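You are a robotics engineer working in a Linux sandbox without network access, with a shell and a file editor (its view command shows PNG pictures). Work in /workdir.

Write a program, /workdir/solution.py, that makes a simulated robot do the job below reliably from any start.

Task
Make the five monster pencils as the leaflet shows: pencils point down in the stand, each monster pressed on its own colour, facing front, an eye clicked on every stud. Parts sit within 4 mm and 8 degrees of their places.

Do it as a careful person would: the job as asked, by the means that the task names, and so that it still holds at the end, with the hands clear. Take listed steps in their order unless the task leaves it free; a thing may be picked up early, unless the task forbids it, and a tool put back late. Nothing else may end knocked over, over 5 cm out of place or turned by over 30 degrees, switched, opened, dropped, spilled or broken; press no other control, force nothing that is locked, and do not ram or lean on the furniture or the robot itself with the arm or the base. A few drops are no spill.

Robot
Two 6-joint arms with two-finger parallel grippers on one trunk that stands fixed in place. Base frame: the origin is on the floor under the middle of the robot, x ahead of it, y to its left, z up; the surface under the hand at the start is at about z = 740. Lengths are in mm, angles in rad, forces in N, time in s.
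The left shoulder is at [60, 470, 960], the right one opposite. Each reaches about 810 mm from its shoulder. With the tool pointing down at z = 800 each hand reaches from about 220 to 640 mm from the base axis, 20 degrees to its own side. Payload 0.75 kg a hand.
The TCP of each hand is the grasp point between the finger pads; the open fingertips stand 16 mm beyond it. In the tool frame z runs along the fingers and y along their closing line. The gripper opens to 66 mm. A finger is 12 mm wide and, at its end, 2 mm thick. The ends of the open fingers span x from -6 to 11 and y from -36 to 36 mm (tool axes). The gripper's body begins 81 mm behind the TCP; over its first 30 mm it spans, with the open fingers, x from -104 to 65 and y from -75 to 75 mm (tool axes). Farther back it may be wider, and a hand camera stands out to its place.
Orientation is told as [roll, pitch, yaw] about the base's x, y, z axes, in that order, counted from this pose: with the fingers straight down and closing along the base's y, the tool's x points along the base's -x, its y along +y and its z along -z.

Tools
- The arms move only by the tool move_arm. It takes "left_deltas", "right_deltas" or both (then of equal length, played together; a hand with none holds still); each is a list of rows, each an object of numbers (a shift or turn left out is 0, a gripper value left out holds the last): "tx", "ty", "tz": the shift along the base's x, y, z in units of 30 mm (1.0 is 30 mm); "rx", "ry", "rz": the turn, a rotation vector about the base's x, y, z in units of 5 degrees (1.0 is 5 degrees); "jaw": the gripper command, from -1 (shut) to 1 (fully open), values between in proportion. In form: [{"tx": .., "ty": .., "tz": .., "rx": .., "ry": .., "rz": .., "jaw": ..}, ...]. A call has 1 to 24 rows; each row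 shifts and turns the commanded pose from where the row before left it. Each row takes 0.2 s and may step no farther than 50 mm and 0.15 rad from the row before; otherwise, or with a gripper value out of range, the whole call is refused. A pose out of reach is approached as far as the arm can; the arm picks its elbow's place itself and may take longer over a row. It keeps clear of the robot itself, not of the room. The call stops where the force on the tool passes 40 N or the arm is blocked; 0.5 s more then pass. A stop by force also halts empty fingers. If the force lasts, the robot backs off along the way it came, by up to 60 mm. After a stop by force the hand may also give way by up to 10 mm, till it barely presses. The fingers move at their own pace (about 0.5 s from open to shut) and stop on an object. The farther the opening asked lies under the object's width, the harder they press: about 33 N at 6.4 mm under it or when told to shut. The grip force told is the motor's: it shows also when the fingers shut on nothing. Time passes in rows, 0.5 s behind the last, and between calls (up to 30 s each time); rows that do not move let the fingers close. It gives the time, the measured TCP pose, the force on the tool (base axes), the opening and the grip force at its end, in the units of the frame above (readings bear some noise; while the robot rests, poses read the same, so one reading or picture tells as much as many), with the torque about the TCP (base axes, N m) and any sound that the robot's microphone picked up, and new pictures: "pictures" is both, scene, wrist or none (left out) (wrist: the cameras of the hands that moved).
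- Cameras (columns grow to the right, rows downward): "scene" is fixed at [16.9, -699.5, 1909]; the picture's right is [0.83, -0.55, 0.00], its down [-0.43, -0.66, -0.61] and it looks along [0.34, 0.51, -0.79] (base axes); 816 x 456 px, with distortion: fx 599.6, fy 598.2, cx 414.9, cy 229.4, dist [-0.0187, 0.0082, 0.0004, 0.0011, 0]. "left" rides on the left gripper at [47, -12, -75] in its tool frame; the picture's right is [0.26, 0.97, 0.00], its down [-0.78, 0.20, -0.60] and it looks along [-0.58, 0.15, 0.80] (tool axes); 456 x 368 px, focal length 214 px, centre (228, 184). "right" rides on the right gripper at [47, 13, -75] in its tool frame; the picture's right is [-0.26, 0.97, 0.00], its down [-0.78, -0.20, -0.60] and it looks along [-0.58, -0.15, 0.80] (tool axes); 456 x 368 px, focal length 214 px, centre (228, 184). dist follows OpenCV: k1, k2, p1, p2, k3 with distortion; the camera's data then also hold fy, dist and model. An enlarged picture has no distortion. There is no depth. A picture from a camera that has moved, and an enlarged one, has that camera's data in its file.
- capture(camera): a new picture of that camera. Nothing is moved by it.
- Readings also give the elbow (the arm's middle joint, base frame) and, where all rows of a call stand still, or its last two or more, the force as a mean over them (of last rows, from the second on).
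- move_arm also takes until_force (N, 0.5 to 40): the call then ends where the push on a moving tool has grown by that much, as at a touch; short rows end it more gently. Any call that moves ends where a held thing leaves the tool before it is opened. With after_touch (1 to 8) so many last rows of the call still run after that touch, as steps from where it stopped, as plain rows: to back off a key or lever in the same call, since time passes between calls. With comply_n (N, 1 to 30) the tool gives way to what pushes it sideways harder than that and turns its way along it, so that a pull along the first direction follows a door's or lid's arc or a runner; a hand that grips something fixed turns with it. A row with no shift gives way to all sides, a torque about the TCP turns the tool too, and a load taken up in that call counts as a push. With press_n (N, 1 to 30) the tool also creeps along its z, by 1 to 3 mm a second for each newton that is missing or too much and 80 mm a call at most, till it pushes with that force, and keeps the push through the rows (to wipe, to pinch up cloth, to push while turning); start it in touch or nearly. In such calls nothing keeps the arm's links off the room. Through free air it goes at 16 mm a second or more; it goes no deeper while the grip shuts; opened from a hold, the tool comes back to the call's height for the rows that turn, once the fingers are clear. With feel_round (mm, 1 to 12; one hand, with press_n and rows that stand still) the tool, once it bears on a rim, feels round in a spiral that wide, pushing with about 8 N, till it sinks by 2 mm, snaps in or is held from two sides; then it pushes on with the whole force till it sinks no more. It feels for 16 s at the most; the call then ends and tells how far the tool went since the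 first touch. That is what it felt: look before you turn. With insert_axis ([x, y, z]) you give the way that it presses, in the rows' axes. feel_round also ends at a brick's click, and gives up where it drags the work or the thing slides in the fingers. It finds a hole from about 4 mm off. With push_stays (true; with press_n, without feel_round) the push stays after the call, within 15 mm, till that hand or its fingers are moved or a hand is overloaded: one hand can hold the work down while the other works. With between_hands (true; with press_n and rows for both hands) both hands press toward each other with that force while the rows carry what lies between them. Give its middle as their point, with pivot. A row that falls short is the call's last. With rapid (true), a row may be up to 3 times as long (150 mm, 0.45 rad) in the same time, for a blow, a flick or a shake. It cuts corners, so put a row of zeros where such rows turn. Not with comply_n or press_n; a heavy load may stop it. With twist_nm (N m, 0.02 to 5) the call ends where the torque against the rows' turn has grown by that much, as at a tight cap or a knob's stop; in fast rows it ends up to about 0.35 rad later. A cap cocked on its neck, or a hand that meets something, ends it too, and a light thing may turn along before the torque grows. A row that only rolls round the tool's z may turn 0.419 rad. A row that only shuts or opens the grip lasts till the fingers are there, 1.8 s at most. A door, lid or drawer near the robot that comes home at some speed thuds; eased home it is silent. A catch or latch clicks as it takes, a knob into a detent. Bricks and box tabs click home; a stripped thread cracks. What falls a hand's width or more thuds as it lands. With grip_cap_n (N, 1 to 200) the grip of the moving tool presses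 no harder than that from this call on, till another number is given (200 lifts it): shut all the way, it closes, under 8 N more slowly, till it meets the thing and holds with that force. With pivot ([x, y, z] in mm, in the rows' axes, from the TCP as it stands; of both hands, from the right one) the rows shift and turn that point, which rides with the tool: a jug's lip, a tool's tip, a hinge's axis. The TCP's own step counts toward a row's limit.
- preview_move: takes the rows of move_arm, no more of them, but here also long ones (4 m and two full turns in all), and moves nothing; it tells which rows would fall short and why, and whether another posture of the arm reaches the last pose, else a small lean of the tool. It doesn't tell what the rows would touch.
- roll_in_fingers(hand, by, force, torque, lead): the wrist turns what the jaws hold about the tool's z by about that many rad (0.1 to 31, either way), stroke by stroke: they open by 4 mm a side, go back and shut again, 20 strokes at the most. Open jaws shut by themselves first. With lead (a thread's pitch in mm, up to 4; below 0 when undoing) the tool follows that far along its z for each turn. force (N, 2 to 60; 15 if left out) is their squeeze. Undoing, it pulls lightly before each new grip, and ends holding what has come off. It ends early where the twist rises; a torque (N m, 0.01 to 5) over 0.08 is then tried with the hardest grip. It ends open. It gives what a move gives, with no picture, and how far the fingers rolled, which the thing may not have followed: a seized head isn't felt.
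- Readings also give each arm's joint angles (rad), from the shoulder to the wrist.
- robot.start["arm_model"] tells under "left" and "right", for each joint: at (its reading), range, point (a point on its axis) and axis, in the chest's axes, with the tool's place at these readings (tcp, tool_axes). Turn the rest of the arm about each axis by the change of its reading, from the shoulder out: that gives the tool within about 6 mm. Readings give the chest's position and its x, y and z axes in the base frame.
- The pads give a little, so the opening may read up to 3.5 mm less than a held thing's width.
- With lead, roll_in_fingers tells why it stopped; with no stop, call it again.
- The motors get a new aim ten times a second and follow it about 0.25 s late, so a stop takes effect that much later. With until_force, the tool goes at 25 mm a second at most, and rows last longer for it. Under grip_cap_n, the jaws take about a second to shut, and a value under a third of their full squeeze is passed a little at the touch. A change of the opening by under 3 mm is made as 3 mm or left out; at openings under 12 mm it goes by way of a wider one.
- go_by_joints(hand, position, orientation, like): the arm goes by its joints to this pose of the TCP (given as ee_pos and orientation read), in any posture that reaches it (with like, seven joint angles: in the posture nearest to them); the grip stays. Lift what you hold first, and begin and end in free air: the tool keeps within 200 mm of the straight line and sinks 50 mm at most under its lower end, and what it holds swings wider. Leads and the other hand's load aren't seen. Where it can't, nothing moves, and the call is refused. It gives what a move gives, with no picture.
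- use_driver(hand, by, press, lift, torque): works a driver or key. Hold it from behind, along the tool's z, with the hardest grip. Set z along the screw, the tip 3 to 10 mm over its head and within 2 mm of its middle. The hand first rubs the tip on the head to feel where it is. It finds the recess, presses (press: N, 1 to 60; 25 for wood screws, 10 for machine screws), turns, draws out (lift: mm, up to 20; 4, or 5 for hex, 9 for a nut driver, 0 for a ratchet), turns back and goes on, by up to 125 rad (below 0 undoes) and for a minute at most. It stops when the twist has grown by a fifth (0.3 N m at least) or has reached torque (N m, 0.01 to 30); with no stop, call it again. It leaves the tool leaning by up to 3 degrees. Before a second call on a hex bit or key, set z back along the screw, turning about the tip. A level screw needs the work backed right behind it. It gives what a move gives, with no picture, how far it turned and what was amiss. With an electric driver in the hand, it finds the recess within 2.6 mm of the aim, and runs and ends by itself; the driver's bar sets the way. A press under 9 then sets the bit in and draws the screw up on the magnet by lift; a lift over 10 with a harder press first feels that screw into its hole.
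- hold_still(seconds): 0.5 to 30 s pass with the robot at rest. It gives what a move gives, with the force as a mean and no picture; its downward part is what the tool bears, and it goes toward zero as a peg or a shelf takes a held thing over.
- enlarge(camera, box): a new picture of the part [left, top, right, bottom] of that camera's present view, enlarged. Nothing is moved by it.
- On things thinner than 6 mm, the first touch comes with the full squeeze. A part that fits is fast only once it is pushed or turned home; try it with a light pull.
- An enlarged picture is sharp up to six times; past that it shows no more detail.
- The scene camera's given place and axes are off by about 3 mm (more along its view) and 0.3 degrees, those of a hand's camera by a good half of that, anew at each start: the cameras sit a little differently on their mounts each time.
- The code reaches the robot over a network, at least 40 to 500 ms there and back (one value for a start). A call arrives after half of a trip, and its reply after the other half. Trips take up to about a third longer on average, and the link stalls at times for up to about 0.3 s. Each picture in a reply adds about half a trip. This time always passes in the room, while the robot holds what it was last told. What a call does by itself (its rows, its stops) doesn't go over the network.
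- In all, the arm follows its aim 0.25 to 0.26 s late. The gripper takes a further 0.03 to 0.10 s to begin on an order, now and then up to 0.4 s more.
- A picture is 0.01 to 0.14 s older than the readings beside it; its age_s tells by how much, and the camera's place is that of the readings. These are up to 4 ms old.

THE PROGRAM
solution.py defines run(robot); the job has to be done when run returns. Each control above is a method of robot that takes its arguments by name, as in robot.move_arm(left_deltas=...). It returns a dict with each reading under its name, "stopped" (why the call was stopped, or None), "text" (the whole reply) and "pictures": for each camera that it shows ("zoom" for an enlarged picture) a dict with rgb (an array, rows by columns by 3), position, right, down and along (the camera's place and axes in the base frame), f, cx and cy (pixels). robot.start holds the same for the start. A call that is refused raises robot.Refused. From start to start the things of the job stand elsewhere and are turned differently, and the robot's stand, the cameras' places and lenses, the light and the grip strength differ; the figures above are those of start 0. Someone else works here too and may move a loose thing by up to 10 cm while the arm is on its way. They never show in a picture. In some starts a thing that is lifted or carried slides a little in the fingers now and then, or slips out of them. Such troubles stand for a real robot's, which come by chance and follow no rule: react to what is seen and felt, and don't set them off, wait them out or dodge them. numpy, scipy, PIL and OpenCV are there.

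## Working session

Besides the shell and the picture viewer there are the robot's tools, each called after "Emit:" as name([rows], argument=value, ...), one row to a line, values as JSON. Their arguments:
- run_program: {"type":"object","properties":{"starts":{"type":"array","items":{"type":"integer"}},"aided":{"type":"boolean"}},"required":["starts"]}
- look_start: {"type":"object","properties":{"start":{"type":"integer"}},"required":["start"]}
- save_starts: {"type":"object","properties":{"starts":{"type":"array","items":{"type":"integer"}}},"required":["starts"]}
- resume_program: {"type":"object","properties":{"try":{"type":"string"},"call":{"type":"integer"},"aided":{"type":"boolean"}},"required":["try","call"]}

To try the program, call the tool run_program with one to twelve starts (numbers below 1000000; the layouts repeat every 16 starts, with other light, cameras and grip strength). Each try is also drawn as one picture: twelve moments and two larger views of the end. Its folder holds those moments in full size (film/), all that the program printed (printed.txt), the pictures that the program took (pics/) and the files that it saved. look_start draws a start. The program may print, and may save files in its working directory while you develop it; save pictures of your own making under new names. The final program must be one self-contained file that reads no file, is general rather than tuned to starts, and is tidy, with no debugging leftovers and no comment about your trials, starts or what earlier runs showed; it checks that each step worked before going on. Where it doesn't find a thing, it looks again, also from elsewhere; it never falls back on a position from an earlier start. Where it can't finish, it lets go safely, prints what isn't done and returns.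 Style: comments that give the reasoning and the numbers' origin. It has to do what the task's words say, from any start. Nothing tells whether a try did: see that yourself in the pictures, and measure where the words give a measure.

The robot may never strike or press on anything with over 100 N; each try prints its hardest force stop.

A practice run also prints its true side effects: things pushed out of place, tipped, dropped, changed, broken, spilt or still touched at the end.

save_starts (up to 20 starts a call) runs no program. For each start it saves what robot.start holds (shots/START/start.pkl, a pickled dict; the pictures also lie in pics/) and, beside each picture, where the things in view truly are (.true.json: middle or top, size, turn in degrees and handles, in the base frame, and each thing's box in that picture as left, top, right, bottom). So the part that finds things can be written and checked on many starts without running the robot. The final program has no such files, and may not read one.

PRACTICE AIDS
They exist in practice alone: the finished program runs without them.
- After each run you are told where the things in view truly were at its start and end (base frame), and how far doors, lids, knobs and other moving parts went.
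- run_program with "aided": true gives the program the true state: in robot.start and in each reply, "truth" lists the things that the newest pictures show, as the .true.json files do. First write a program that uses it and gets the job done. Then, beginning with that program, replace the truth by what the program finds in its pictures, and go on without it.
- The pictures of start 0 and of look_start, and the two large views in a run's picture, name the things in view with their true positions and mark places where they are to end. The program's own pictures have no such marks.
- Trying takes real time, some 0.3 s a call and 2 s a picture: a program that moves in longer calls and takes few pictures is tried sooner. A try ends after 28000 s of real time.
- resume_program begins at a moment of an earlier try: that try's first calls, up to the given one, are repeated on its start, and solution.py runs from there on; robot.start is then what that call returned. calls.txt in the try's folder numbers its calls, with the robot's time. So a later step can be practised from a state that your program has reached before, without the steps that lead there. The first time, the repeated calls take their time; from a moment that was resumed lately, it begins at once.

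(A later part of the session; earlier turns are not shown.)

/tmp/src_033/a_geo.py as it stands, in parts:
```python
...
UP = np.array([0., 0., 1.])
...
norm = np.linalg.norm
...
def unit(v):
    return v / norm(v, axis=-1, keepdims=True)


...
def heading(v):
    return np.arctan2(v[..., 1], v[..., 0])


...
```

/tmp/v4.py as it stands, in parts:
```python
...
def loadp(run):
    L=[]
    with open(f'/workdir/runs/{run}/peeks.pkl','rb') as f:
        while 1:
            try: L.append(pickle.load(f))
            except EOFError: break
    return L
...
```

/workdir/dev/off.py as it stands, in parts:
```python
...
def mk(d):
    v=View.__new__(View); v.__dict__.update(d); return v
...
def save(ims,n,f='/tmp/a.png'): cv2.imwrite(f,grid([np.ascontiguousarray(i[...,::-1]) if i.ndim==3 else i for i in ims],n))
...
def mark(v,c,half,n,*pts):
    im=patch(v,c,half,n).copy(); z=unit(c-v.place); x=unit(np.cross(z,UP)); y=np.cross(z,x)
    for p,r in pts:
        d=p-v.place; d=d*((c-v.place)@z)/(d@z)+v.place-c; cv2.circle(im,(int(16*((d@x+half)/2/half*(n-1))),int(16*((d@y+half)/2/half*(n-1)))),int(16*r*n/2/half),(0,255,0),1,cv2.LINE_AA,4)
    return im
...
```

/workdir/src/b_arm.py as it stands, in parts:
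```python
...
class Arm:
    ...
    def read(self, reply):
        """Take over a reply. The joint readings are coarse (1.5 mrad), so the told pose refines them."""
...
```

```bash
cd /workdir && cat /tmp/v4.py; cat src/f_close.py src/g_world.py
```

```text
exec(open('/workdir/dev/off.py').read())
def loadp(run):
    L=[]
    with open(f'/workdir/runs/{run}/peeks.pkl','rb') as f:
        while 1:
            try: L.append(pickle.load(f))
            except EOFError: break
    return L
if __name__=='__main__':
  ims=[]
  for run in ('035_start112','035_start123','035_start116'):
    for c,sock,place,axes,pose,d in loadp(run):
        v=mk(d); im=mark(v,sock+24*UP,42,260,(sock,2),(place+22*axes[:,2],2)); s=unit(sock-v.place)
        cv2.putText(im,'%s %d az%d el%d'%(run[-3:],v.n,np.degrees(heading(s)),np.degrees(np.arcsin(s[2]))),(3,14),0,.5,(255,0,0),1); ims.append(im)
  print(len(ims)); save(ims[:28],7)
# ---------------------------------------------------------------- finding things in close-ups

# A monster's own axes: x from its face to its back, z up, the origin 27 over its socket's mouth.
# An eye's are alike, with the origin in the middle of the ball.
SOCKET, FLANGE, STUD_APART = -27., 22., 11.5
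EYE_RADIUS = 9.5
TWO_EYED = 'purple', 'orange', 'red'
DARK_MOUTHED = 'green', 'orange'


def studs_of(colour):
    """Middles of the flanges' tops, in the monster's axes."""
    return np.array([[0, y, FLANGE] for y in ((STUD_APART, -STUD_APART) if colour in TWO_EYED else (0,))])


def pale(patch):
    """White plastic or yarn: hardly coloured, and not much darker than the brightest round it."""
    bright = np.percentile(patch.grey, 97)
    return ramp(patch.blur(patch.saturation, 0.2), 0.42, 0.22) * ramp(patch.grey, 0.2 * bright, 0.4 * bright)


def ball_score(patch):
    """An eye's ball: white, ribbed where mat and wall are smooth, and with a round edge."""
    shade = np.log(patch.grey + 20)
    filled = cv2.morphologyEx(shade, cv2.MORPH_CLOSE, np.ones((5, 5)))      # without the ribs' grooves
    undyed = ramp(patch.blur(patch.saturation, 0.3), 0.4, 0.2)
    ribs = patch.blur(filled - patch.blur(shade, 0.1), 0.3) * undyed
    ribs = np.clip(ribs / (np.percentile(ribs, 100 - 8 * min(1, 2000 / patch.step ** 2 / ribs.size)) + 1e-3), 0, 1)
    white = ramp(filled - np.percentile(filled, 97), -0.7, -0.2) * undyed
    from_middle = norm(patch.offsets(13), axis=2)
    disc = (from_middle < EYE_RADIUS + 0.3).astype(np.uint8)
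    ribbed = patch.contrast(ribs, disc, 2.2) + patch.mean(ribs, disc) - patch.ring(ribs, 11, 14)
    return (patch.rim(filled, from_middle < EYE_RADIUS, 0.3, 0.03) + ribbed / 2) * patch.mean(white, disc) ** 2


def stud_score(patch, colour):
    """The middle of a stud's flange, 12 across under a pin 5 high, by its white against the yarn."""
    yarn, stud = patch.tint(colour), patch.outline(11, cylinder(6, -2.3, 0), cylinder(2.2, 0, 5))
    return patch.contrast(pale(patch) * (1 - yarn) - yarn, stud, 2) / 2


def sight_ball(view, guess, reach):
    patch = Patch(view, guess, reach + 14)
    return patch.peak(ball_score(patch), reach)


def sight_stud(view, colour, guess, reach):
    patch = Patch(view, guess, reach + 14)
    return patch.peak(stud_score(patch, colour), reach)


def sight_crown(view, monster, guess, reach, turns=np.radians(np.arange(-12, 13, 4))):
    """The middle between a monster's studs, by these or by the eyes on them; and which turn fits."""
    patch, studs = Patch(view, guess, reach + 30), studs_of(monster.colour) * [1, 1, 0]
    scores = [ball_score(patch) if k in monster.eyes else stud_score(patch, monster.colour) for k in range(len(studs))]
    studs[list(monster.eyes), 2] = EYE_HEIGHT
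    found = [(patch.peak(np.mean([patch.seen_from(score, turn(2, angle) @ monster.axes @ stud)
                                  for score, stud in zip(scores, studs)], 0), reach), angle)
             for angle in (turns if len(studs) > 1 else [0.])]
    return max(found, key=lambda f: f[0].score)


def sight_pupil(view, guess, reach):
    """A pupil: a black bead, 6 across, with no black round it."""
    patch = Patch(view, guess, reach + 6)
    bright = np.percentile(patch.grey, 90)
    disc = (norm(patch.offsets(5), axis=2) < 3).astype(np.uint8)
    return patch.peak(patch.contrast(ramp(patch.grey, 0.42 * bright, 0.25 * bright) * patch.open, disc, 1.5), reach)


def sight_top(view, colour, guess, reach):
    """A standing pencil's blunt end: the lead, 2 across, in even, bare wood, with the painted shaft under it."""
    patch = Patch(view, guess, reach + 12)
    patch.grey = patch.rgb[..., 0] - 0.4 * np.minimum(patch.rgb[..., 2], patch.rgb[..., 0])     # a glinting lead is dark in this
    squash = abs(patch.sight[2])
    end, paint = patch.outline(12, cylinder(3.8, 0, 0)), patch.hued(colour) * ramp(patch.saturation, 0.1, 0.3)
    shaft = patch.mean(paint, patch.outline(12, cylinder(2.8, -14, 0)) > end)       # sunlight may bleach it
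    mean, square, saturation = (patch.ring(image, 1.6, 3, squash) for image in (patch.grey, patch.grey ** 2, patch.saturation))
    wood = np.interp(saturation, [0.04, 0.12, 0.55, 0.68], [0, 1, 1, 0])
    even = ramp(np.sqrt(np.abs(square - mean ** 2)) / (mean + 3), 0.25, 0.08)
    return patch.peak(patch.dark_spot(1, 2.2, squash) * wood * even * (0.9 + 0.6 * shaft), reach)


def sight_shaft(view, colour, guess, reach):
    """The middle of a standing pencil, 7.5 thick, at the height of the guess."""
    patch = Patch(view, guess, reach + 10)
    across, along = np.abs(np.moveaxis(patch.offsets(8), -1, 0))
    paint = patch.tint(colour)
    score = patch.mean(paint, (across < 3.7) & (along < 6)) - patch.mean(paint, (across > 3.7) & (across < 6) & (along < 6))
    return patch.peak(score * (np.abs(patch.at[..., 1]) < 0.1), reach)


def face_turn(view, colour, place, axes, turns):
    """Of these turns about its own z, the one that puts a monster's mouth where it shows; its plainness."""
    patch = Patch(view, place, 34)
    depth, bulge = (16.5, 0.004) if colour in TWO_EYED else (18.5, 0.02)
    y, z = np.meshgrid(np.arange(-13.5, 14, 0.5), np.arange(-6.5, 7, 0.5))
    if colour in DARK_MOUTHED:      # a smile of black thread, 15 wide, with less colour than the yarn round it
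        chroma = patch.value * patch.saturation
        thread = ramp(patch.blur(chroma, 0.3) / (patch.blur(chroma, 2.5) + 3), 0.85, 0.35)
        mouth, rest = (np.abs(y) < 7.5) & (np.abs(z + 2 - 0.075 * y * y) < 0.7), 1
    else:                           # a white zigzag
        yarn = np.median(patch.value[(patch.tint(colour) > 0.5) | (norm(patch.at, axis=2) < 3)])
        thread = patch.blur(ramp(patch.saturation, 0.42, 0.22) * ramp(patch.value, 0.6 * yarn, 0.9 * yarn), 0.5)
        mouth, rest = (np.abs(y) < 8.5) & (np.abs(z) < 3), 2
    body, found = patch.blur(patch.hued(colour), 1), [(0., 0.)]
    for angle, height in itertools.product(turns, np.arange(-15, -5, 0.5)):
        turned = axes @ turn(2, angle)
        if turned[:, 0] @ patch.sight > 0.55:
            sight = place + np.stack([bulge * y * y - depth, y, z + height], -1) @ turned.T - view.place
            on_patch = view.place + sight * ((place - view.place) @ patch.sight / (sight @ patch.sight))[..., None]
            at = ((on_patch - place) @ patch.directions.T / patch.step + len(thread) // 2).astype(np.float32)
            seen, around = (cv2.remap(image, at, None, cv2.INTER_LINEAR) for image in (thread, body))
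            found.append(((seen[mouth].mean() - rest * seen[~mouth].mean()) * around[~mouth].mean(), angle))
    scores, angles = np.array(found).T
    off = wrap(angles - angles[scores.argmax()])
    weight = np.maximum(scores - 0.8 * scores.max(), 0) * (np.abs(off) < 0.3) + 1e-12
    return angles[scores.argmax()] + weight @ off / weight.sum(), scores.max()


# ---------------------------------------------------------------- the things on the table

# Each kind as a rounded box in its own axes: half sizes and radius. A pencil's z runs from its
# point to its end.
BODIES = {'pencil': ((0, 0, 83.5), 4.), 'monster': ((4, 10, 9), 13.), 'eye': ((0, 0, 0), 9.5)}


class Part:
    """A pencil, monster or eye, with its origin and axes as last known."""

    def __init__(self, kind, colour, place=np.zeros(3), axes=np.eye(3)):
        self.kind, self.colour, self.place, self.axes = kind, colour, place, axes
        self.known = False      # it has had a close look since it was last moved
        self.placed, self.doubt = False, 0.
        self.checked = False    # it has been seen in its place
        self.eyes, self.finished = {}, False    # of a monster: its eyes by their studs, and seen so

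    def __str__(self):
        return '%s %s' % (self.colour, self.kind)

    def move(self, place, axes):
        """Note a new pose; the eyes on a monster go along."""
        self.place, self.axes = place, axes
        for stud, eye in self.eyes.items():
            eye.move(self.stud(stud) + EYE_HEIGHT * axes[:, 2], axes)

    def stud(self, index):
        return self.place + self.axes @ studs_of(self.colour)[index]

    def bare_studs(self):
        return [k for k in range(len(studs_of(self.colour))) if k not in self.eyes]

    def solid(self):
        return solid(self.place, *BODIES[self.kind], self.axes)

    def balls(self):
        """Balls that fill it, in its own axes."""
        half, radius = BODIES[self.kind]
        centres = np.transpose(combinations(*(np.linspace(-h, h, int(np.ceil(h / radius)) + 1) for h in half)))
        return np.c_[centres, np.full(len(centres), radius)]


def lying(way):
    """Axes of a lying pencil; its x, which is ahead once it stands, points down."""
    return np.stack([-UP, np.cross(way, -UP), way], 1)


class World:
    """What is known of the table. Until it is surveyed, all up to 80 over it counts as solid."""

    def __init__(self):
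        self.surveyed, self.level, self.holes = False, MAT, None
        self.pencils, self.monsters = ({c: Part(kind, c) for c in COLOURS} for kind in ('pencil', 'monster'))
        self.eyes, self.fixtures, self.pegs = [], [], {}
        self.blanks = []        # where an eye seemed to be and none was

    def parts(self):
        return [*self.pencils.values(), *self.monsters.values(), *self.eyes]

    def hole(self, colour):
        return self.holes[list(COLOURS).index(colour)]

    def front(self):
        """The stand's axes: x from its front to its back."""
        return turn(2, heading(self.holes[0] - self.holes[-1]) - np.pi / 2)

    def solids(self, without=()):
        """The mat, the robot's own plate (up to x 215 and z 833), the stand, and then all else."""
        mat = solid([600, 0, self.level - 500], (600, 1500, 500))
        plate = solid([-285, 0, 333], (500, 1500, 500), 4)
        if self.holes is None:
            return [mat, plate, solid([600, 0, MAT], (400, 1500, 80))]
        stand = solid(self.holes.mean(0) - STAND_HEIGHT / 2 * UP, (*STAND_HALF, STAND_HEIGHT / 2), 0, self.front())
        return [mat, plate, stand] + self.fixtures + [part.solid() for part in self.parts() if part not in without]
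```

```bash
cd /workdir && cat src/d_see.py | sed -n 1,165p; cat src/h_plan.py
```

```text
# ---------------------------------------------------------------- what pictures show

# The leaflet's order, from the robot's left, with each colour's hue, the hue's spread (degrees)
# and its least saturation. Orange needs much, as wood has its hue; blue some, as the wall has.
COLOURS = {'green': (95, 40, 0.3), 'purple': (280, 30, 0.25), 'orange': (24, 9, 0.6),
           'blue': (220, 18, 0.38), 'red': (358, 13, 0.4)}


class Sheet:
    """Pictures resampled on a square grid of points, `step` apart along two unit directions."""

    def __init__(self, centre, directions, half, step):
        self.centre, self.directions, self.step = centre, np.array(directions), step
        self.at = self.offsets(*np.broadcast_to(half, 2))
        self.grid = centre + self.at @ self.directions

    def offsets(self, across, along=None):
        ticks = [np.arange(-n, n + 1) * self.step for n in (int(across / self.step), int((along or across) / self.step))]
        return np.stack(np.meshgrid(*ticks), -1)

    def show(self, rgb):
        self.rgb = rgb.astype(np.float32)
        self.hue, self.saturation, self.value = np.moveaxis(cv2.cvtColor(self.rgb, cv2.COLOR_RGB2HSV), -1, 0)
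        self.grey = self.rgb.mean(2)

    def blur(self, image, sigma):
        return cv2.GaussianBlur(image.astype(np.float32), (0, 0), sigma / self.step)

    def hued(self, colour):
        hue, spread, _ = COLOURS[colour]
        return ramp(np.abs((self.hue - hue + 180) % 360 - 180), 1.5 * spread, spread) * (self.value > 12)

    def tint(self, colour):
        least = COLOURS[colour][2]
        return self.hued(colour) * ramp(self.saturation, least - 0.08, least + 0.08)

    def mean(self, image, where):
        """The mean of an image over a mask (made from `offsets`), laid round each grid point."""
        return cv2.filter2D(image.astype(np.float32), -1, where / where.sum(), borderType=cv2.BORDER_REPLICATE)

    def ring(self, image, inner, outer, squash=1.):
        r = norm(self.offsets(outer) / [1, squash], axis=2)
        return self.mean(image, (r >= inner) & (r <= outer))

    def all_round(self, radius, squash=1.):
        """The darkest of eight spots on a circle round each point."""
        at = self.offsets(1.5 * radius) / [1, squash]
        return np.min([self.mean(self.grey, norm(at - radius * way, axis=2) < 0.33 * radius)
                       for way in turn(2, np.arange(8) * np.pi / 4)[:, :2, 0]], 0)

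    def dark_spot(self, radius, around, squash=1.):
        """How much darker a disc round each point is than all on a circle `around` it, as a share."""
        return 1 - (self.ring(self.grey, 0, radius, squash) + 3) / (self.all_round(around, squash) + 3)

    def rim(self, shade, mask, sigma, faint):
        """Round each point: the share of a mask's outline across which the shade falls outward.

        A fall of `faint` for each mm counts half, and no stronger one counts more than whole.
        """
        slope, inward = (np.array(np.gradient(self.blur(image, sigma), self.step)) for image in (shade, mask))
        slope, inward = slope / (norm(slope, axis=0) + faint), inward / norm(inward, axis=0).sum()
        return sum(cv2.filter2D(a, -1, b) for a, b in zip(slope, inward))

    def best(self, score):
        """The grid point with the highest score, and that score."""
        i = np.unravel_index(np.argmax(score), score.shape)
        return self.grid[i], score[i]


class Mosaic(Sheet):
    """The median of some views on a plane, level unless told; sharp for what lies in that plane."""

    def __init__(self, views, centre, half, step, directions=np.eye(3)[:2]):
        super().__init__(centre, directions, half, step)
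        self.layers, self.usable = [], []
        for view in views:      # a view flatter than 25 degrees is mostly hidden by other things
            steep = np.abs(unit(self.grid - view.place) @ np.cross(*directions)) > 0.42
            self.usable.append(steep & (view.sample(self.grid, view.open) > 0))
            self.layers.append(np.where(self.usable[-1][..., None], view.sample(self.grid), np.uint8(255)))
        count, ranked = np.sum(self.usable, 0), np.sort(self.layers, axis=0)
        self.show(np.mean([np.take_along_axis(ranked, k[None, ..., None], 0)[0]
                           for k in (np.maximum(count - 1, 0) // 2, count // 2)], 0))
        self.seen = count >= min(2, len(views) // 3 + 1)

    def agreement(self):
        """How well the views' fine detail coincides."""
        detail = []
        for layer, usable in zip(self.layers, self.usable):
            shade = np.log(layer + np.float32(20))
            inner = cv2.erode(usable.astype(np.uint8), np.ones((int(20 / self.step),) * 2))
            detail.append((shade - self.blur(shade, 4)) * inner[..., None])
        return (np.sum(detail, 0) ** 2).sum() - np.square(detail).sum()


def cylinder(radius, low, high, axes=np.eye(3)):
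    """Points round both rims of a cylinder along the z of `axes`."""
    rim = radius * turn(2, np.arange(24) * np.pi / 12)[:, :, 0]
    return np.r_[rim + low * UP, rim + high * UP] @ axes.T


class Patch(Sheet):
    """One view round a point, upright and square to the line of sight."""

    def __init__(self, view, centre, half, step=0.2):
        self.sight = unit(centre - view.place)
        right = unit(np.cross(self.sight, UP))
        super().__init__(centre, [right, np.cross(right, self.sight)], half, step)
        self.view, self.open = view, view.sample(self.grid, view.open) > 0
        self.show(view.sample(self.grid))

    def outline(self, size, *bodies):
        """A mask, `size` to each side, of how convex bodies (as points round the origin) show here."""
        mask = np.zeros(self.offsets(size).shape[:2], np.uint8)
        for body in bodies:
            nearer = 1 / (1 + body @ self.sight / norm(self.centre - self.view.place))
            corners = (nearer[:, None] * body @ self.directions.T / self.step + len(mask) // 2) * 16
            cv2.fillConvexPoly(mask, cv2.convexHull(corners.round().astype(np.int32)), 1, shift=4)
        return mask

    def contrast(self, feature, mask, rim):
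        """Round each point: the feature just within the mask's edge, less that just outside it."""
        depth = [cv2.distanceTransform(m, cv2.DIST_L2, 5) * self.step for m in (mask, 1 - mask)]
        inside, outside = (self.mean(feature, (d > 0) & (d < rim)) for d in depth)
        return inside - outside

    def seen_from(self, score, offset):
        """A score for a thing at this offset from a point, as a score for that point."""
        nearer = 1 / (1 + offset @ self.sight / norm(self.centre - self.view.place))
        shift = nearer * self.directions @ offset / self.step
        return cv2.warpAffine(score, np.c_[np.eye(2), -shift], score.shape[::-1])

    def peak(self, score, reach):
        """The middle of the score's highest peak within reach of the centre, as a sighting."""
        score = np.where(norm(self.at, axis=2) <= reach, score, 0)
        top, height = self.best(score)
        weight = np.maximum(score - 0.85 * height, 0) * (norm(self.grid - top, axis=2) < 2) + 1e-12
        self.found = np.tensordot(weight / weight.sum(), self.grid), height  #dev
        return Sighting(self.view.place, np.tensordot(weight / weight.sum(), self.grid), height)


class Sighting(NamedTuple):
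    """A line of sight from a camera through a point, and how plain the thing there was."""
    camera: np.ndarray
    point: np.ndarray
    score: float

    def nearest(self, point):
        ray = unit(self.point - self.camera)
        return self.camera + ray * (ray @ (point - self.camera))

    def at_height(self, z):
        return self.camera + (self.point - self.camera) * (z - self.camera[2]) / (self.point[2] - self.camera[2])


def meeting(sightings, guess=None):
    """Where lines of sight meet, and by how much they miss; a guess settles what they leave open."""
    places = np.array([s.camera for s in sightings])
    rays = unit(np.array([s.point for s in sightings]) - places)
    if guess is None:
        point = crossing(places, rays)
    else:
        point = crossing(np.r_[places, [guess] * 3], np.r_[rays, np.eye(3)], [1.] * len(rays) + [1e-3] * 3)
    return point, norm(np.cross(point - places, rays), axis=1).max()


# ---------------------------------------------------------------- choosing poses

LIFT = 50.      # a monster's peg is 28 deep in it


def near(solids, point, within):
    return [s for s in solids if distance(point, [s]) < within]


def vantage(arm, points, rises, wish, hidden_by, keep_off):
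    """Joint angles for a look at the first of the points that shows them all, and their cost.

    The line of sight rises by one of `rises` (degrees); `wish` puts a cost on its direction. It
    lies in the plane between the open fingers, 10 to 50 degrees off the tool's axis, which may
    be spun round it. It has to pass `hidden_by`, and the arm has to keep off `keep_off`.
    """
    side, rise, far, off, spin = combinations(np.arange(36), rises, (135, 170, 220, 290, 380),
                                              (10, 30, 50), np.arange(-120, 121, 30.))
    frame = turn(2, np.radians(10 * side)) @ turn(1, -np.radians(rise))
    sight, R = frame[:, :, 0], frame @ turn(0, np.radians(spin)) @ tool(0, 90 - off)
    camera = points[0] - far[:, None] * sight
    p = camera - R @ arm.mount[0]
    q = arm.joints(p, R)
    cost = (arm.strain(q) + 0.12 * np.nan_to_num(np.abs(q - arm.q).sum(1)) + (far - 135) / 90
            + 0.1 * (np.abs(spin) / 90 + np.abs(off - 30) / 20) + wish(sight) + arm.rig.whim(12)[side // 3])
    order = np.flatnonzero(np.isfinite(cost))
    for point in points:
        cost[order] += 4 * ramp(arm.outlook(((point - p[order])[:, None] @ R[order])[:, 0]), 25, 0) ** 2
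    order = order[np.argsort(cost[order])]
    line = points[0] + np.linspace(0.06, 1, 30)[:, None, None] * (camera[order] - points[0])
    order = order[distance(line, near(hidden_by, points[0], 380)).min(0) > 5]
    for first in range(0, len(order), 80):
        some = order[first:first + 80]
        some = some[arm.clearance(q[some], keep_off, OPEN) > 16]
        if len(some):
            return q[some[0]], cost[some[0]]
    return None, np.inf


def grips_for(kind):
    """The ways to hold a kind of part, a cost for each, and the opening to come at it with.

    The pads' middle is at x 2.5, and the fingers end at z 16.
    """
    if kind == 'pencil':        # 10 behind its middle, which is between the rack's rails
        tilt, depth = combinations((70, 80, 90, 60), (8, 13, 15))
        R, cost = tool(0, tilt), np.abs(tilt - 70) / 40 + (depth - 8) / 5
        at = np.c_[np.full(len(R), 2.5), 0 * depth, depth] - 10 * R[:, 2]
        return Grip(at, np.swapaxes(R, 1, 2)), cost, 26.
    if kind == 'monster':       # across its width or its depth, as square as may be
        face, askew, tilt = combinations((0, 90, -90, 180), np.arange(-24, 25, 6.), (28, 34, 40, 46, 52, 60))
        R, cost = tool(face + askew, tilt), (askew / 24) ** 2 + 0.2 * (face % 180 > 0) + ((tilt - 38) / 20) ** 2
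        return Grip(np.tile([2.5, 0, 6], (len(R), 1)), np.swapaxes(R, 1, 2)), cost, 60.
    # An eye: a pad had better miss the pupil, 3 in radius. Past a roll of 105 the camera can't see
    # under the eye. The fingers reach as far past its middle as keeps their lowest corner 2.8 over its foot.
    azimuth, tilt, roll = combinations(np.arange(-180, 180, 10.), np.arange(12, 53, 8.), np.arange(-105, 106, 15.))
    R = tool(azimuth, tilt, roll)
    past = (EYE_HEIGHT - 2.8 - np.abs(R[:, 2, :2]) @ [6, 16.5]) / -R[:, 2, 2]
    cost = 0.3 * (roll / 90) ** 2 + 1.2 * ramp(np.abs(R[:, :, 1] @ PUPIL), 6, 9.2) ** 2 + 0.3 * ramp(past, 5, 3)
    at, fit = np.c_[np.full(len(R), 2.5), 0 * past, 16 - np.minimum(past, 5.5)], past > 3.2
    return Grip(at[fit], np.swapaxes(R[fit], 1, 2)), cost[fit], 28.


def effort(arm, grips, place, axes, solids, gap, rise=LIFT):
    """For each grip, the cost of holding a part at a pose and `rise` over it; infinite if it can't be.

    A nearly straight elbow and a turned forearm both make fine moves and pushes go astray.
    Fingertips may come close to the mat; from other things the hand should keep 8.
    """
    p, R = grips.pose(place, axes)
    q, above = arm.joints(p, R), arm.joints(p + rise * UP, R)
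    elbow = np.minimum(q[..., 2], above[..., 2])
    awkward = 2.5 * ramp(elbow, 1.2, 0.75) ** 2 + 0.3 * (np.abs(q[..., 3]) + np.abs(q - above).sum(-1))
    cost = np.where(elbow > 0.75, arm.strain(q) + arm.strain(above) + awkward, np.inf)
    reached = np.isfinite(cost)
    room, over_mat = (arm.clearance(q[reached], some, gap) for some in (near(solids[1:], place, 250), solids[:1]))
    tight = 4 * ramp(room, 8, 0) ** 3 + ramp(over_mat, 3, -1) ** 2
    cost[reached] += np.where((room > 0.5) & (over_mat > -0.5), tight, np.inf)
    return cost


def efforts(rig, kind, place, axes, solids, rise=LIFT):
    """The effort for each arm and each grip of a kind of part."""
    grips, _, gap = grips_for(kind)
    return np.array([effort(arm, grips, place, axes, solids, gap, rise) for arm in rig.arms])


def taking(rig, part):
    """The cost of taking a part where it is, for each arm and grip."""
    return grips_for(part.kind)[1] + efforts(rig, part.kind, part.place, part.axes, rig.world.solids([part]))


def cheapest(rig, part, costs):
    """The arm and the grip with the least cost."""
    if not np.isfinite(costs.min()):
        raise Trouble('no hand can bring the %s to its place' % part)
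    side, index = np.unravel_index(np.argmin(costs + 0.5 * rig.whim(costs.shape)), costs.shape)
    grip = grips_for(part.kind)[0].only(index)
    log('  grip', part, rig.arms[side].name, 'az', np.degrees(heading(grip.axes[2])), 'tilt', np.degrees(np.arccos(-grip.axes[2, 2])), 'slant', np.degrees(grip.axes[1, 2]), 'xz', grip.axes[0, 2], 'cost', costs.min())  #dev
    return rig.arms[side], grip


def stops(world, part):
    """Poses of a part at rest on the mat (upright, but a pencil lying) with room for a hand round it.

    The mat reaches 195 in front of the stand's middle.
    """
    x, y = combinations((-95, -120, -145, -165), np.arange(-160, 161, 40))
    spots = world.holes[2] + np.c_[x, y, 0 * x] @ world.front().T
    spots[:, 2] = world.level + {'pencil': 3.5, 'monster': -SOCKET, 'eye': EYE_HEIGHT}[part.kind]
    others = world.solids([part])[1:] + [solid(blank, radius=15) for blank in world.blanks]
    balls = part.balls()
    room = distance(spots + 10 * UP, others)
    poses = [(spot, lying(axes[:, 0]) if part.kind == 'pencil' else axes)
             for spot in spots[room > min(45, room.max() - 8)] for axes in turn(2, np.radians(np.arange(-180, 180, 30)))]
    return [(place, axes) for place, axes in poses
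            if (distance(place + balls[:, :3] @ axes.T, near(others, place, 110)) > balls[:, 3] + 12).all()]


def choose(rig, part, placing):
    """The arm and grip to take a part with; and a pose on the mat, if it has to change grips there.

    `placing` is the cost of doing the job with each arm and grip. A change costs 1, and is
    looked for only where the best single grip is a bad one.
    """
    world, (grips, liking, gap), first = rig.world, grips_for(part.kind), taking(rig, part)
    plans = [(np.min(first + placing), first + placing, None)]
    if plans[0][0] > 4:
        useful, bare = np.isfinite(np.minimum(first, placing)).any(0), world.solids()[:3]
        for stop in stops(world, part):
            there = np.full(first.shape, np.inf)
            there[:, useful] = [effort(arm, grips.only(useful), *stop, bare, gap) for arm in rig.arms]
            plans.append((np.min(first + there) + np.min(liking + there + placing) + 1, first + there, stop))
    cost, costs, stop = min(plans, key=lambda plan: plan[0])
    log('  choose', cost, plans[0][0], stop and (stop[0], np.degrees(heading(stop[1][:, 0])).round()))  #dev
    return *cheapest(rig, part, costs), stop
```

```bash
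cd /workdir && cat > /tmp/v5.py <<'E'
import sys; sys.argv=['x']
src=open('/tmp/v4.py').read().split("if __name__")[0]; exec(src)
ims=[]
for run in ('035_start123',):
    for c,sock,place,axes,pose,d in loadp(run):
        v=mk(d); im=mark(v,sock+22*UP,36,380,(sock,1)); s=unit(sock-v.place)
        cv2.putText(im,'%s %d az%d el%d d%d'%(run[-3:],v.n,np.degrees(heading(s)),np.degrees(np.arcsin(s[2])),norm(sock-v.place)),(3,14),0,.5,(255,0,0),1); ims.append(im)
print(len(ims)); save(ims[:12],4)
E
python3 /tmp/v5.py
```

```text
10
```

View /tmp/a.png

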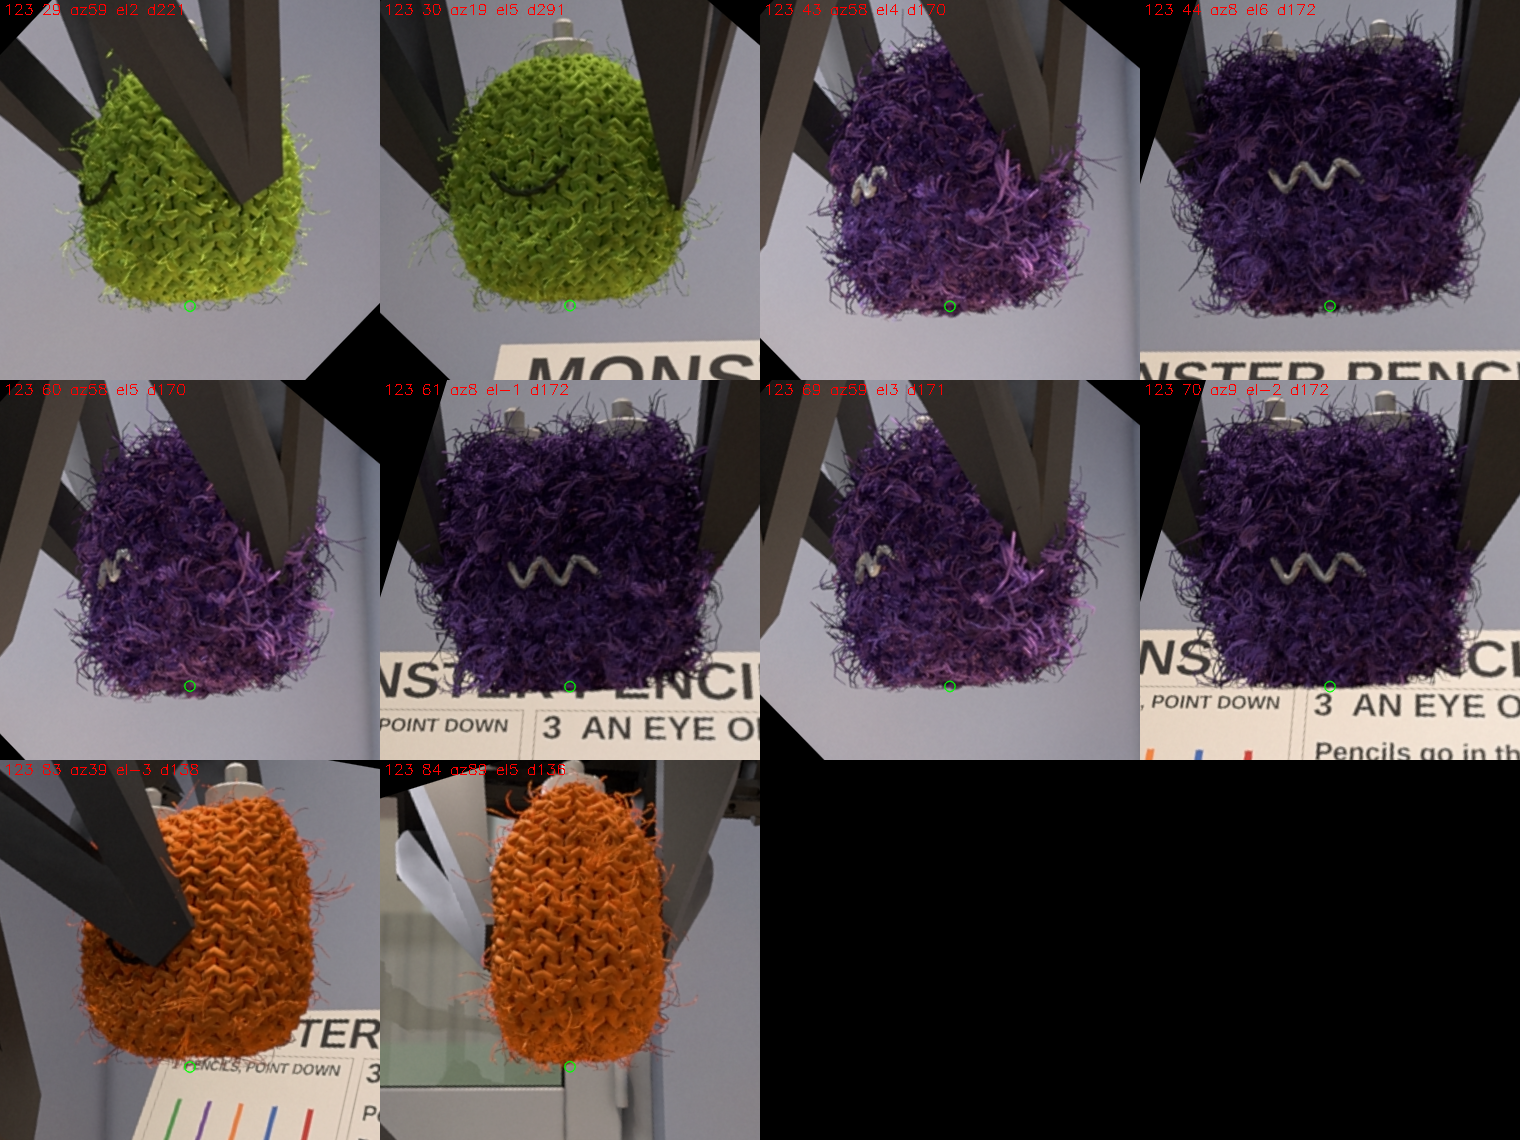

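```bash
cd /workdir && cat > /tmp/tab.py <<'E'
import glob,re
for f in sorted(glob.glob('/workdir/runs/03[0-5]_*/o.txt')):
    out=[];cur=None
    for l in open(f):
        if l.startswith('=='):
            if cur: out.append(cur)
            cur=None
            m=re.match(r'== press_monster (\w+)',l)
            if m: cur=m.group(1)[:3]+':'
        elif cur:
            if l.startswith('  grip '): cur+=l.split()[3][0].upper()
            if 'BLOCKED' in l: cur+='b'
            if ' CLICK' in l and 'NO' not in l: cur+='+'
            if 'NO CLICK' in l: cur+='n'
            if 'TROUBLE' in l: cur+='!'+('slid' if 'slid' in l else '')
    if cur: out.append(cur)
    print(f.split('/')[3],' '.join(out))
E
python3 /tmp/tab.py
cat > /tmp/tab2.py <<'E'
import glob,re
for f in sorted(glob.glob('/workdir/runs/03[0-5]_*/o.txt')):
    out=[];cur=None
    for l in open(f):
        if l.startswith('=='):
            if cur: out.append(cur)
            cur=None
            m=re.match(r'== press_eye (\w+)',l)
            if m: cur=m.group(1)[:3]+':'
        elif cur:
            if l.startswith('  grip '): cur+=l.split()[3][0].upper()
            if 'BLOCKED' in l: cur+='b'
            if ' CLICK' in l and 'NO' not in l: cur+='+'
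            if 'NO CLICK' in l: cur+='n'
            if 'TROUBLE' in l: cur+='!'+('slid' if 'slid' in l else 'turned' if 'turned' in l else '')
    if cur: out.append(cur)
    if out: print(f.split('/')[3],' '.join(out))
E
python3 /tmp/tab2.py
```

```text
030_start48 
030_start52 
030_start55 
030_start59 
031_start64 gre:R! gre:! gre:! gre:!
031_start68 gre:L+ pur:L+ ora:Rbb! ora:L+ blu:R+ red:R! red:R+
031_start71 gre:R+ pur:R+ ora:R+ blu:R+ red:R+
031_start75 gre:R! gre:! gre:! gre:!
032_start80 
032_start85 
032_start91 
033_start100 gre:L+ pur:RL
033_start103 gre:RLbb! gre:Lbb! gre:L+ pur:R+ ora:R+ blu:Rb+ red:R+
033_start107 gre:RL+ pur:RL+ ora:RLnbnb! ora:L!slid ora:Lbb! ora:L! ora:L+ blu:R+ red:R+
033_start96 gre:! gre:! gre:! gre:! gre:!
034_start96 
035_start112 gre:RL+ pur:RLbb+
035_start116 gre:L+ pur:RLbbbbb! pur:L+ ora:RLbbbb+ blu:R+ red:Rb+
035_start119 gre:RLbbbbb! gre:Lb+ pur:R!slid pur:R+ ora:R+ blu:R+ red:R+
035_start123 gre:RL+ pur:RLbbbbb! pur:L!slid pur:L+ ora:RLbbbbb! ora:! ora:! ora:! ora:!
031_start68 gre:Lbb! gre:L+ pur:! pur:L+ pur:L+ ora:Lnbnb! ora:L+ ora:RL+ blu:! blu:Rb! blu:! blu:L!
031_start71 gre:Lnbnb!!! gre:!
033_start103 gre:Lnbnb! gre:! gre:Lbb! gre:L+ pur:RL+ pur:R+ ora:R+ ora:R+ blu:! blu:RR red:! red:! red:! red:!
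033_start107 gre:Lb!slid gre:L+ pur:L+ pur:L+ ora:L ora:L blu:Rbb! blu:Rbb! blu:Rbb! blu:R red:R!slid red:R red:RRbb!
035_start116 gre:L+ pur:L+ pur:L+ ora:L+ ora:L!turned ora:L!turned ora:L+ blu:Lbnb!
035_start119 gre:Lb!slid gre:L+ pur:L+ pur:RL+ ora:R+ ora:R!turned ora:Rnb!slid
```

```bash
cd /workdir && sed -n '/== press_eye blue/,$p' runs/035_start116/o.txt | sed "s/array//g; s/  */ /g; s/('T', (/T/g; s/\[ /[/g" | grep -v "^ draw\|^ settle" | cut -c1-170 | head -120
```

```text
== press_eye blue monster time 3559.7
 face right [308.2 -96. 760.7] 0.42
 travel left [308.1 406.6 1049.2] 0 room 34.39
 travel right [309.9 -113.1 807.2] 0 room 28.24
 eye [290.5 -101.5 760.7] -140.01 scores 1.12 0.58 9.58 ([346.0, -140.0, 758.0], 159.0, 0)
 choose 0.82 0.82 None
 grip white eye left az 30.0 tilt 36.0 slant 0.0 xz -0.59 cost 0.82
 travel right [308.1 -406.6 1049.2] 0 room 23.09
 look [-6 50 0] 24.02 0.62 [17.2] -1.23
 travel left [341.3 -108.1 809.5] 2 room 17.24
 look [0 0 0] 42.76 0.62 [29.7] 0.0
 travel left [296. -86.4 806. ] 0 room 16.8
 twice [295.1 -103.2 760.1] d [4.6 -1.7 -0.6] miss 0.09 scores 0.63 0.64
 imprint [1.8 -1.4] 0.66 0.04
 readings say [0.1 -0.4 -0. ] picture [-0.7 2. -0.7]
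 gripped white eye 17.4 [-0.9 0.1 0.1] [-1.6 2.2 -0.5] False
 lifted [0.1 0.8 45.4] False
 look [6 60 0] 24.08 0.6 [43.8] -1.85
 travel left [377.6 149. 999.7] 0 room 23.33
 look [0 0 0] 29.05 0.69 [32.2] 0.0
 travel left [411.1 99. 1003.5] 0 room 31.86
 twice [414.8 100.2 951.4] d [-0.5 -3.5 -0.8] miss 0.04 scores 0.6 0.65
 hover 0 [-0. 0. -0.] False T[1.8, 0.2, 0.4]), -3, 5)
 imprint [0. 0.2] 0.66 0.66
 down [0.3 0.7 27.3] [-2.7 -1.7 0. ] lag 0.03 [0.8 1.1 1.7]
 down [0.4 -0.7 22.8] [-2.5 -1.7 -0.1] lag 0.74 [0.7 -1.5 4. ]
 down [-0.3 -0.6 15.3] [-1.6 -1.3 -0.1] lag -1.05 [0.3 0.9 1.3]
 down [1. -0.3 13.3] [-1.1 -1.6 -0.1] lag -1.62 [0.6 -0.8 3. ]
 down [0. 0.5 10.6] [-0.7 -1.3 -0.1] lag -0.56 [1.3 1. 2.2]
 down [-0.8 0.5 5.9] [-0.4 -0.9 -0. ] lag -1.88 [-2.5 4.8 1. ]
 down [-0.8 -0.3 4. ] [-0.5 -0.9 -0.4] lag 0.19 [0.9 -1.9 2.3]
 down [-0.7 0.3 3.4] [-0.2 -0.7 -0.5] lag 1.66 [-4.3 6.8 2.9]
 down [0.1 0.2 3.4] [-0.1 -0.9 -0.5] lag 2.91 [-4.2 6.6 5.5]
 down [0.8 -0.5 3.2] [-0.3 -1.1 -0.5] lag 4.84 [-0.8 1. 7.8]
 BLOCKED
 look [6 60 0] 24.08 0.6 [43.8] -1.85
 travel left [377.1 145.4 998.9] 0 room 17.38
 look [0 0 0] 24.99 0.67 [32.2] 0.0
 travel left [410.6 95.4 1002.7] 0 room 31.77
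 twice [417.4 99.9 952. ] d [2.6 -0.3 0.7] miss 0.04 scores 0.51 0.68
 hover 0 [-1.6 -0.9 0. ] False T[1.4, -0.1, 1. ]), -2, 4)
 imprint [0. 0.2] 0.66 0.66
 down [0.3 -0.3 25. ] [-2.7 -1.8 0. ] lag -1.54 [-0.4 0.1 2.1]
 down [-0.4 0.5 19.9] [-2. -1.3 -0.1] lag -0.19 [1. -1.7 3.7]
 down [-0. -0.1 14.5] [-1.6 -1.1 -0.2] lag -0.48 [0.6 -0.3 2.7]
 down [-0.2 -0.5 12.1] [-1.6 -1.1 -0.3] lag 1.08 [0.2 -0.7 3.5]
 down [-0.4 0.3 7.5] [-1. -0.8 -0.2] lag -0.63 [-2. 5.4 1.4]
 down [-0. 0.4 6.8] [-0.6 -0.8 -0.5] lag -1.35 [-4.5 8.7 0.5]
 down [1.1 -0.2 6.4] [-0.5 -1. -0.5] lag -0.58 [-4.5 10. 2.1]
 down [0.9 -1.2 6.3] [-0.8 -1. -0.5] lag 1.46 [-4.2 9.3 3.1]
 down [0.8 -1.4 6.1] [-1. -1.2 -0.2] lag 3.34 [0.8 -1.3 8.6]
 down [-0.7 -0.9 2.2] [-0.2 -0.8 -0.6] lag 2.82 [-1.4 2.7 9.3]
 down [-0.6 -1. 2.3] [-0.2 -0.8 -0.6] lag 4.84 [-3.1 2.2 9.6]
 down [0.5 -0.9 2. ] [-0.2 -1.2 -0.5] lag 6.47 [0.8 -5.1 14.2]
 at False T[1.4, 3.9, 2. ]), -2, 5)
 imprint [0. 0.2] 0.64 0.64
 press [1.1 0.8 1.2] [-0. -1.1 -0.2] lag 9.39 [-2.3 3.7 14. ]
 imprint [0. 0.2] 0.63 0.63
 press [1.5 0.6 1. ] [-0.1 -0.8 -0.4] lag 12.56 [-4.5 6.4 16.6]
 imprint [0. 0.] 0.65 0.65
 press [1.6 0.5 1.1] [-0.2 -0.8 -0.3] lag 15.81 [-3.4 4.5 21.2]
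 imprint [0. 0.] 0.65 0.65
 press [1.4 0.1 0.9] [-0.4 -0.8 -0.2] lag 19.01 [-2.4 0.9 26.4]
 imprint [0. 0.] 0.65 0.65
 press [1.4 -0.5 0.6] [-0.6 -0.8 -0.2] lag 22.42 [-2.1 2.5 28.8]
 imprint [0. 0.] 0.66 0.66
 press [1.5 -0.8 0.4] [-0.7 -0.8 -0.2] lag 25.59 [-2.6 1.1 32.3]
 NO CLICK [1.5 -0.8 0.4]
 BLOCKED
 look [6 60 0] 24.08 0.6 [42.9] -1.85
 travel left [379.7 145.2 999.6] 0 room 22.45
 look [0. -50. 0.] 36.25 0.6 [33.5] -1.2
 travel left [437.6 51.5 1003.5] 0 room 33.53
 look [-6 0 0] 24.02 0.66 [35.8] 0.15
 travel left [417.4 97.5 1006.9] 0 room 32.23
 twice [420.7 98.3 968.8] d [3.3 -1.7 16.8] miss 5.77 scores 0.25 0.4
TROUBLE the thing at [417. 100. 952.] is not as expected 1788
 travel left [282.4 15.5 820.3] 1 room 32.07
 >> 1791 stopped in row 11 (left hand): the held thing left the tool; the commanded pose is now the measured one
 travel left [308.1 406.6 1049.2] 1 room 43.38
Not done: the blue monster may not face front.
Not done: the blue monster lacks an eye.
Not done: the red monster lacks an eye.
Not done: the red monster lacks an eye.
Not done: the green monster has not had its last check.
Not done: the purple monster has not had its last check.
Not done: the orange monster has not had its last check.
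Not done: the blue monster has not had its last check.
Not done: the red monster has not had its last check.
```

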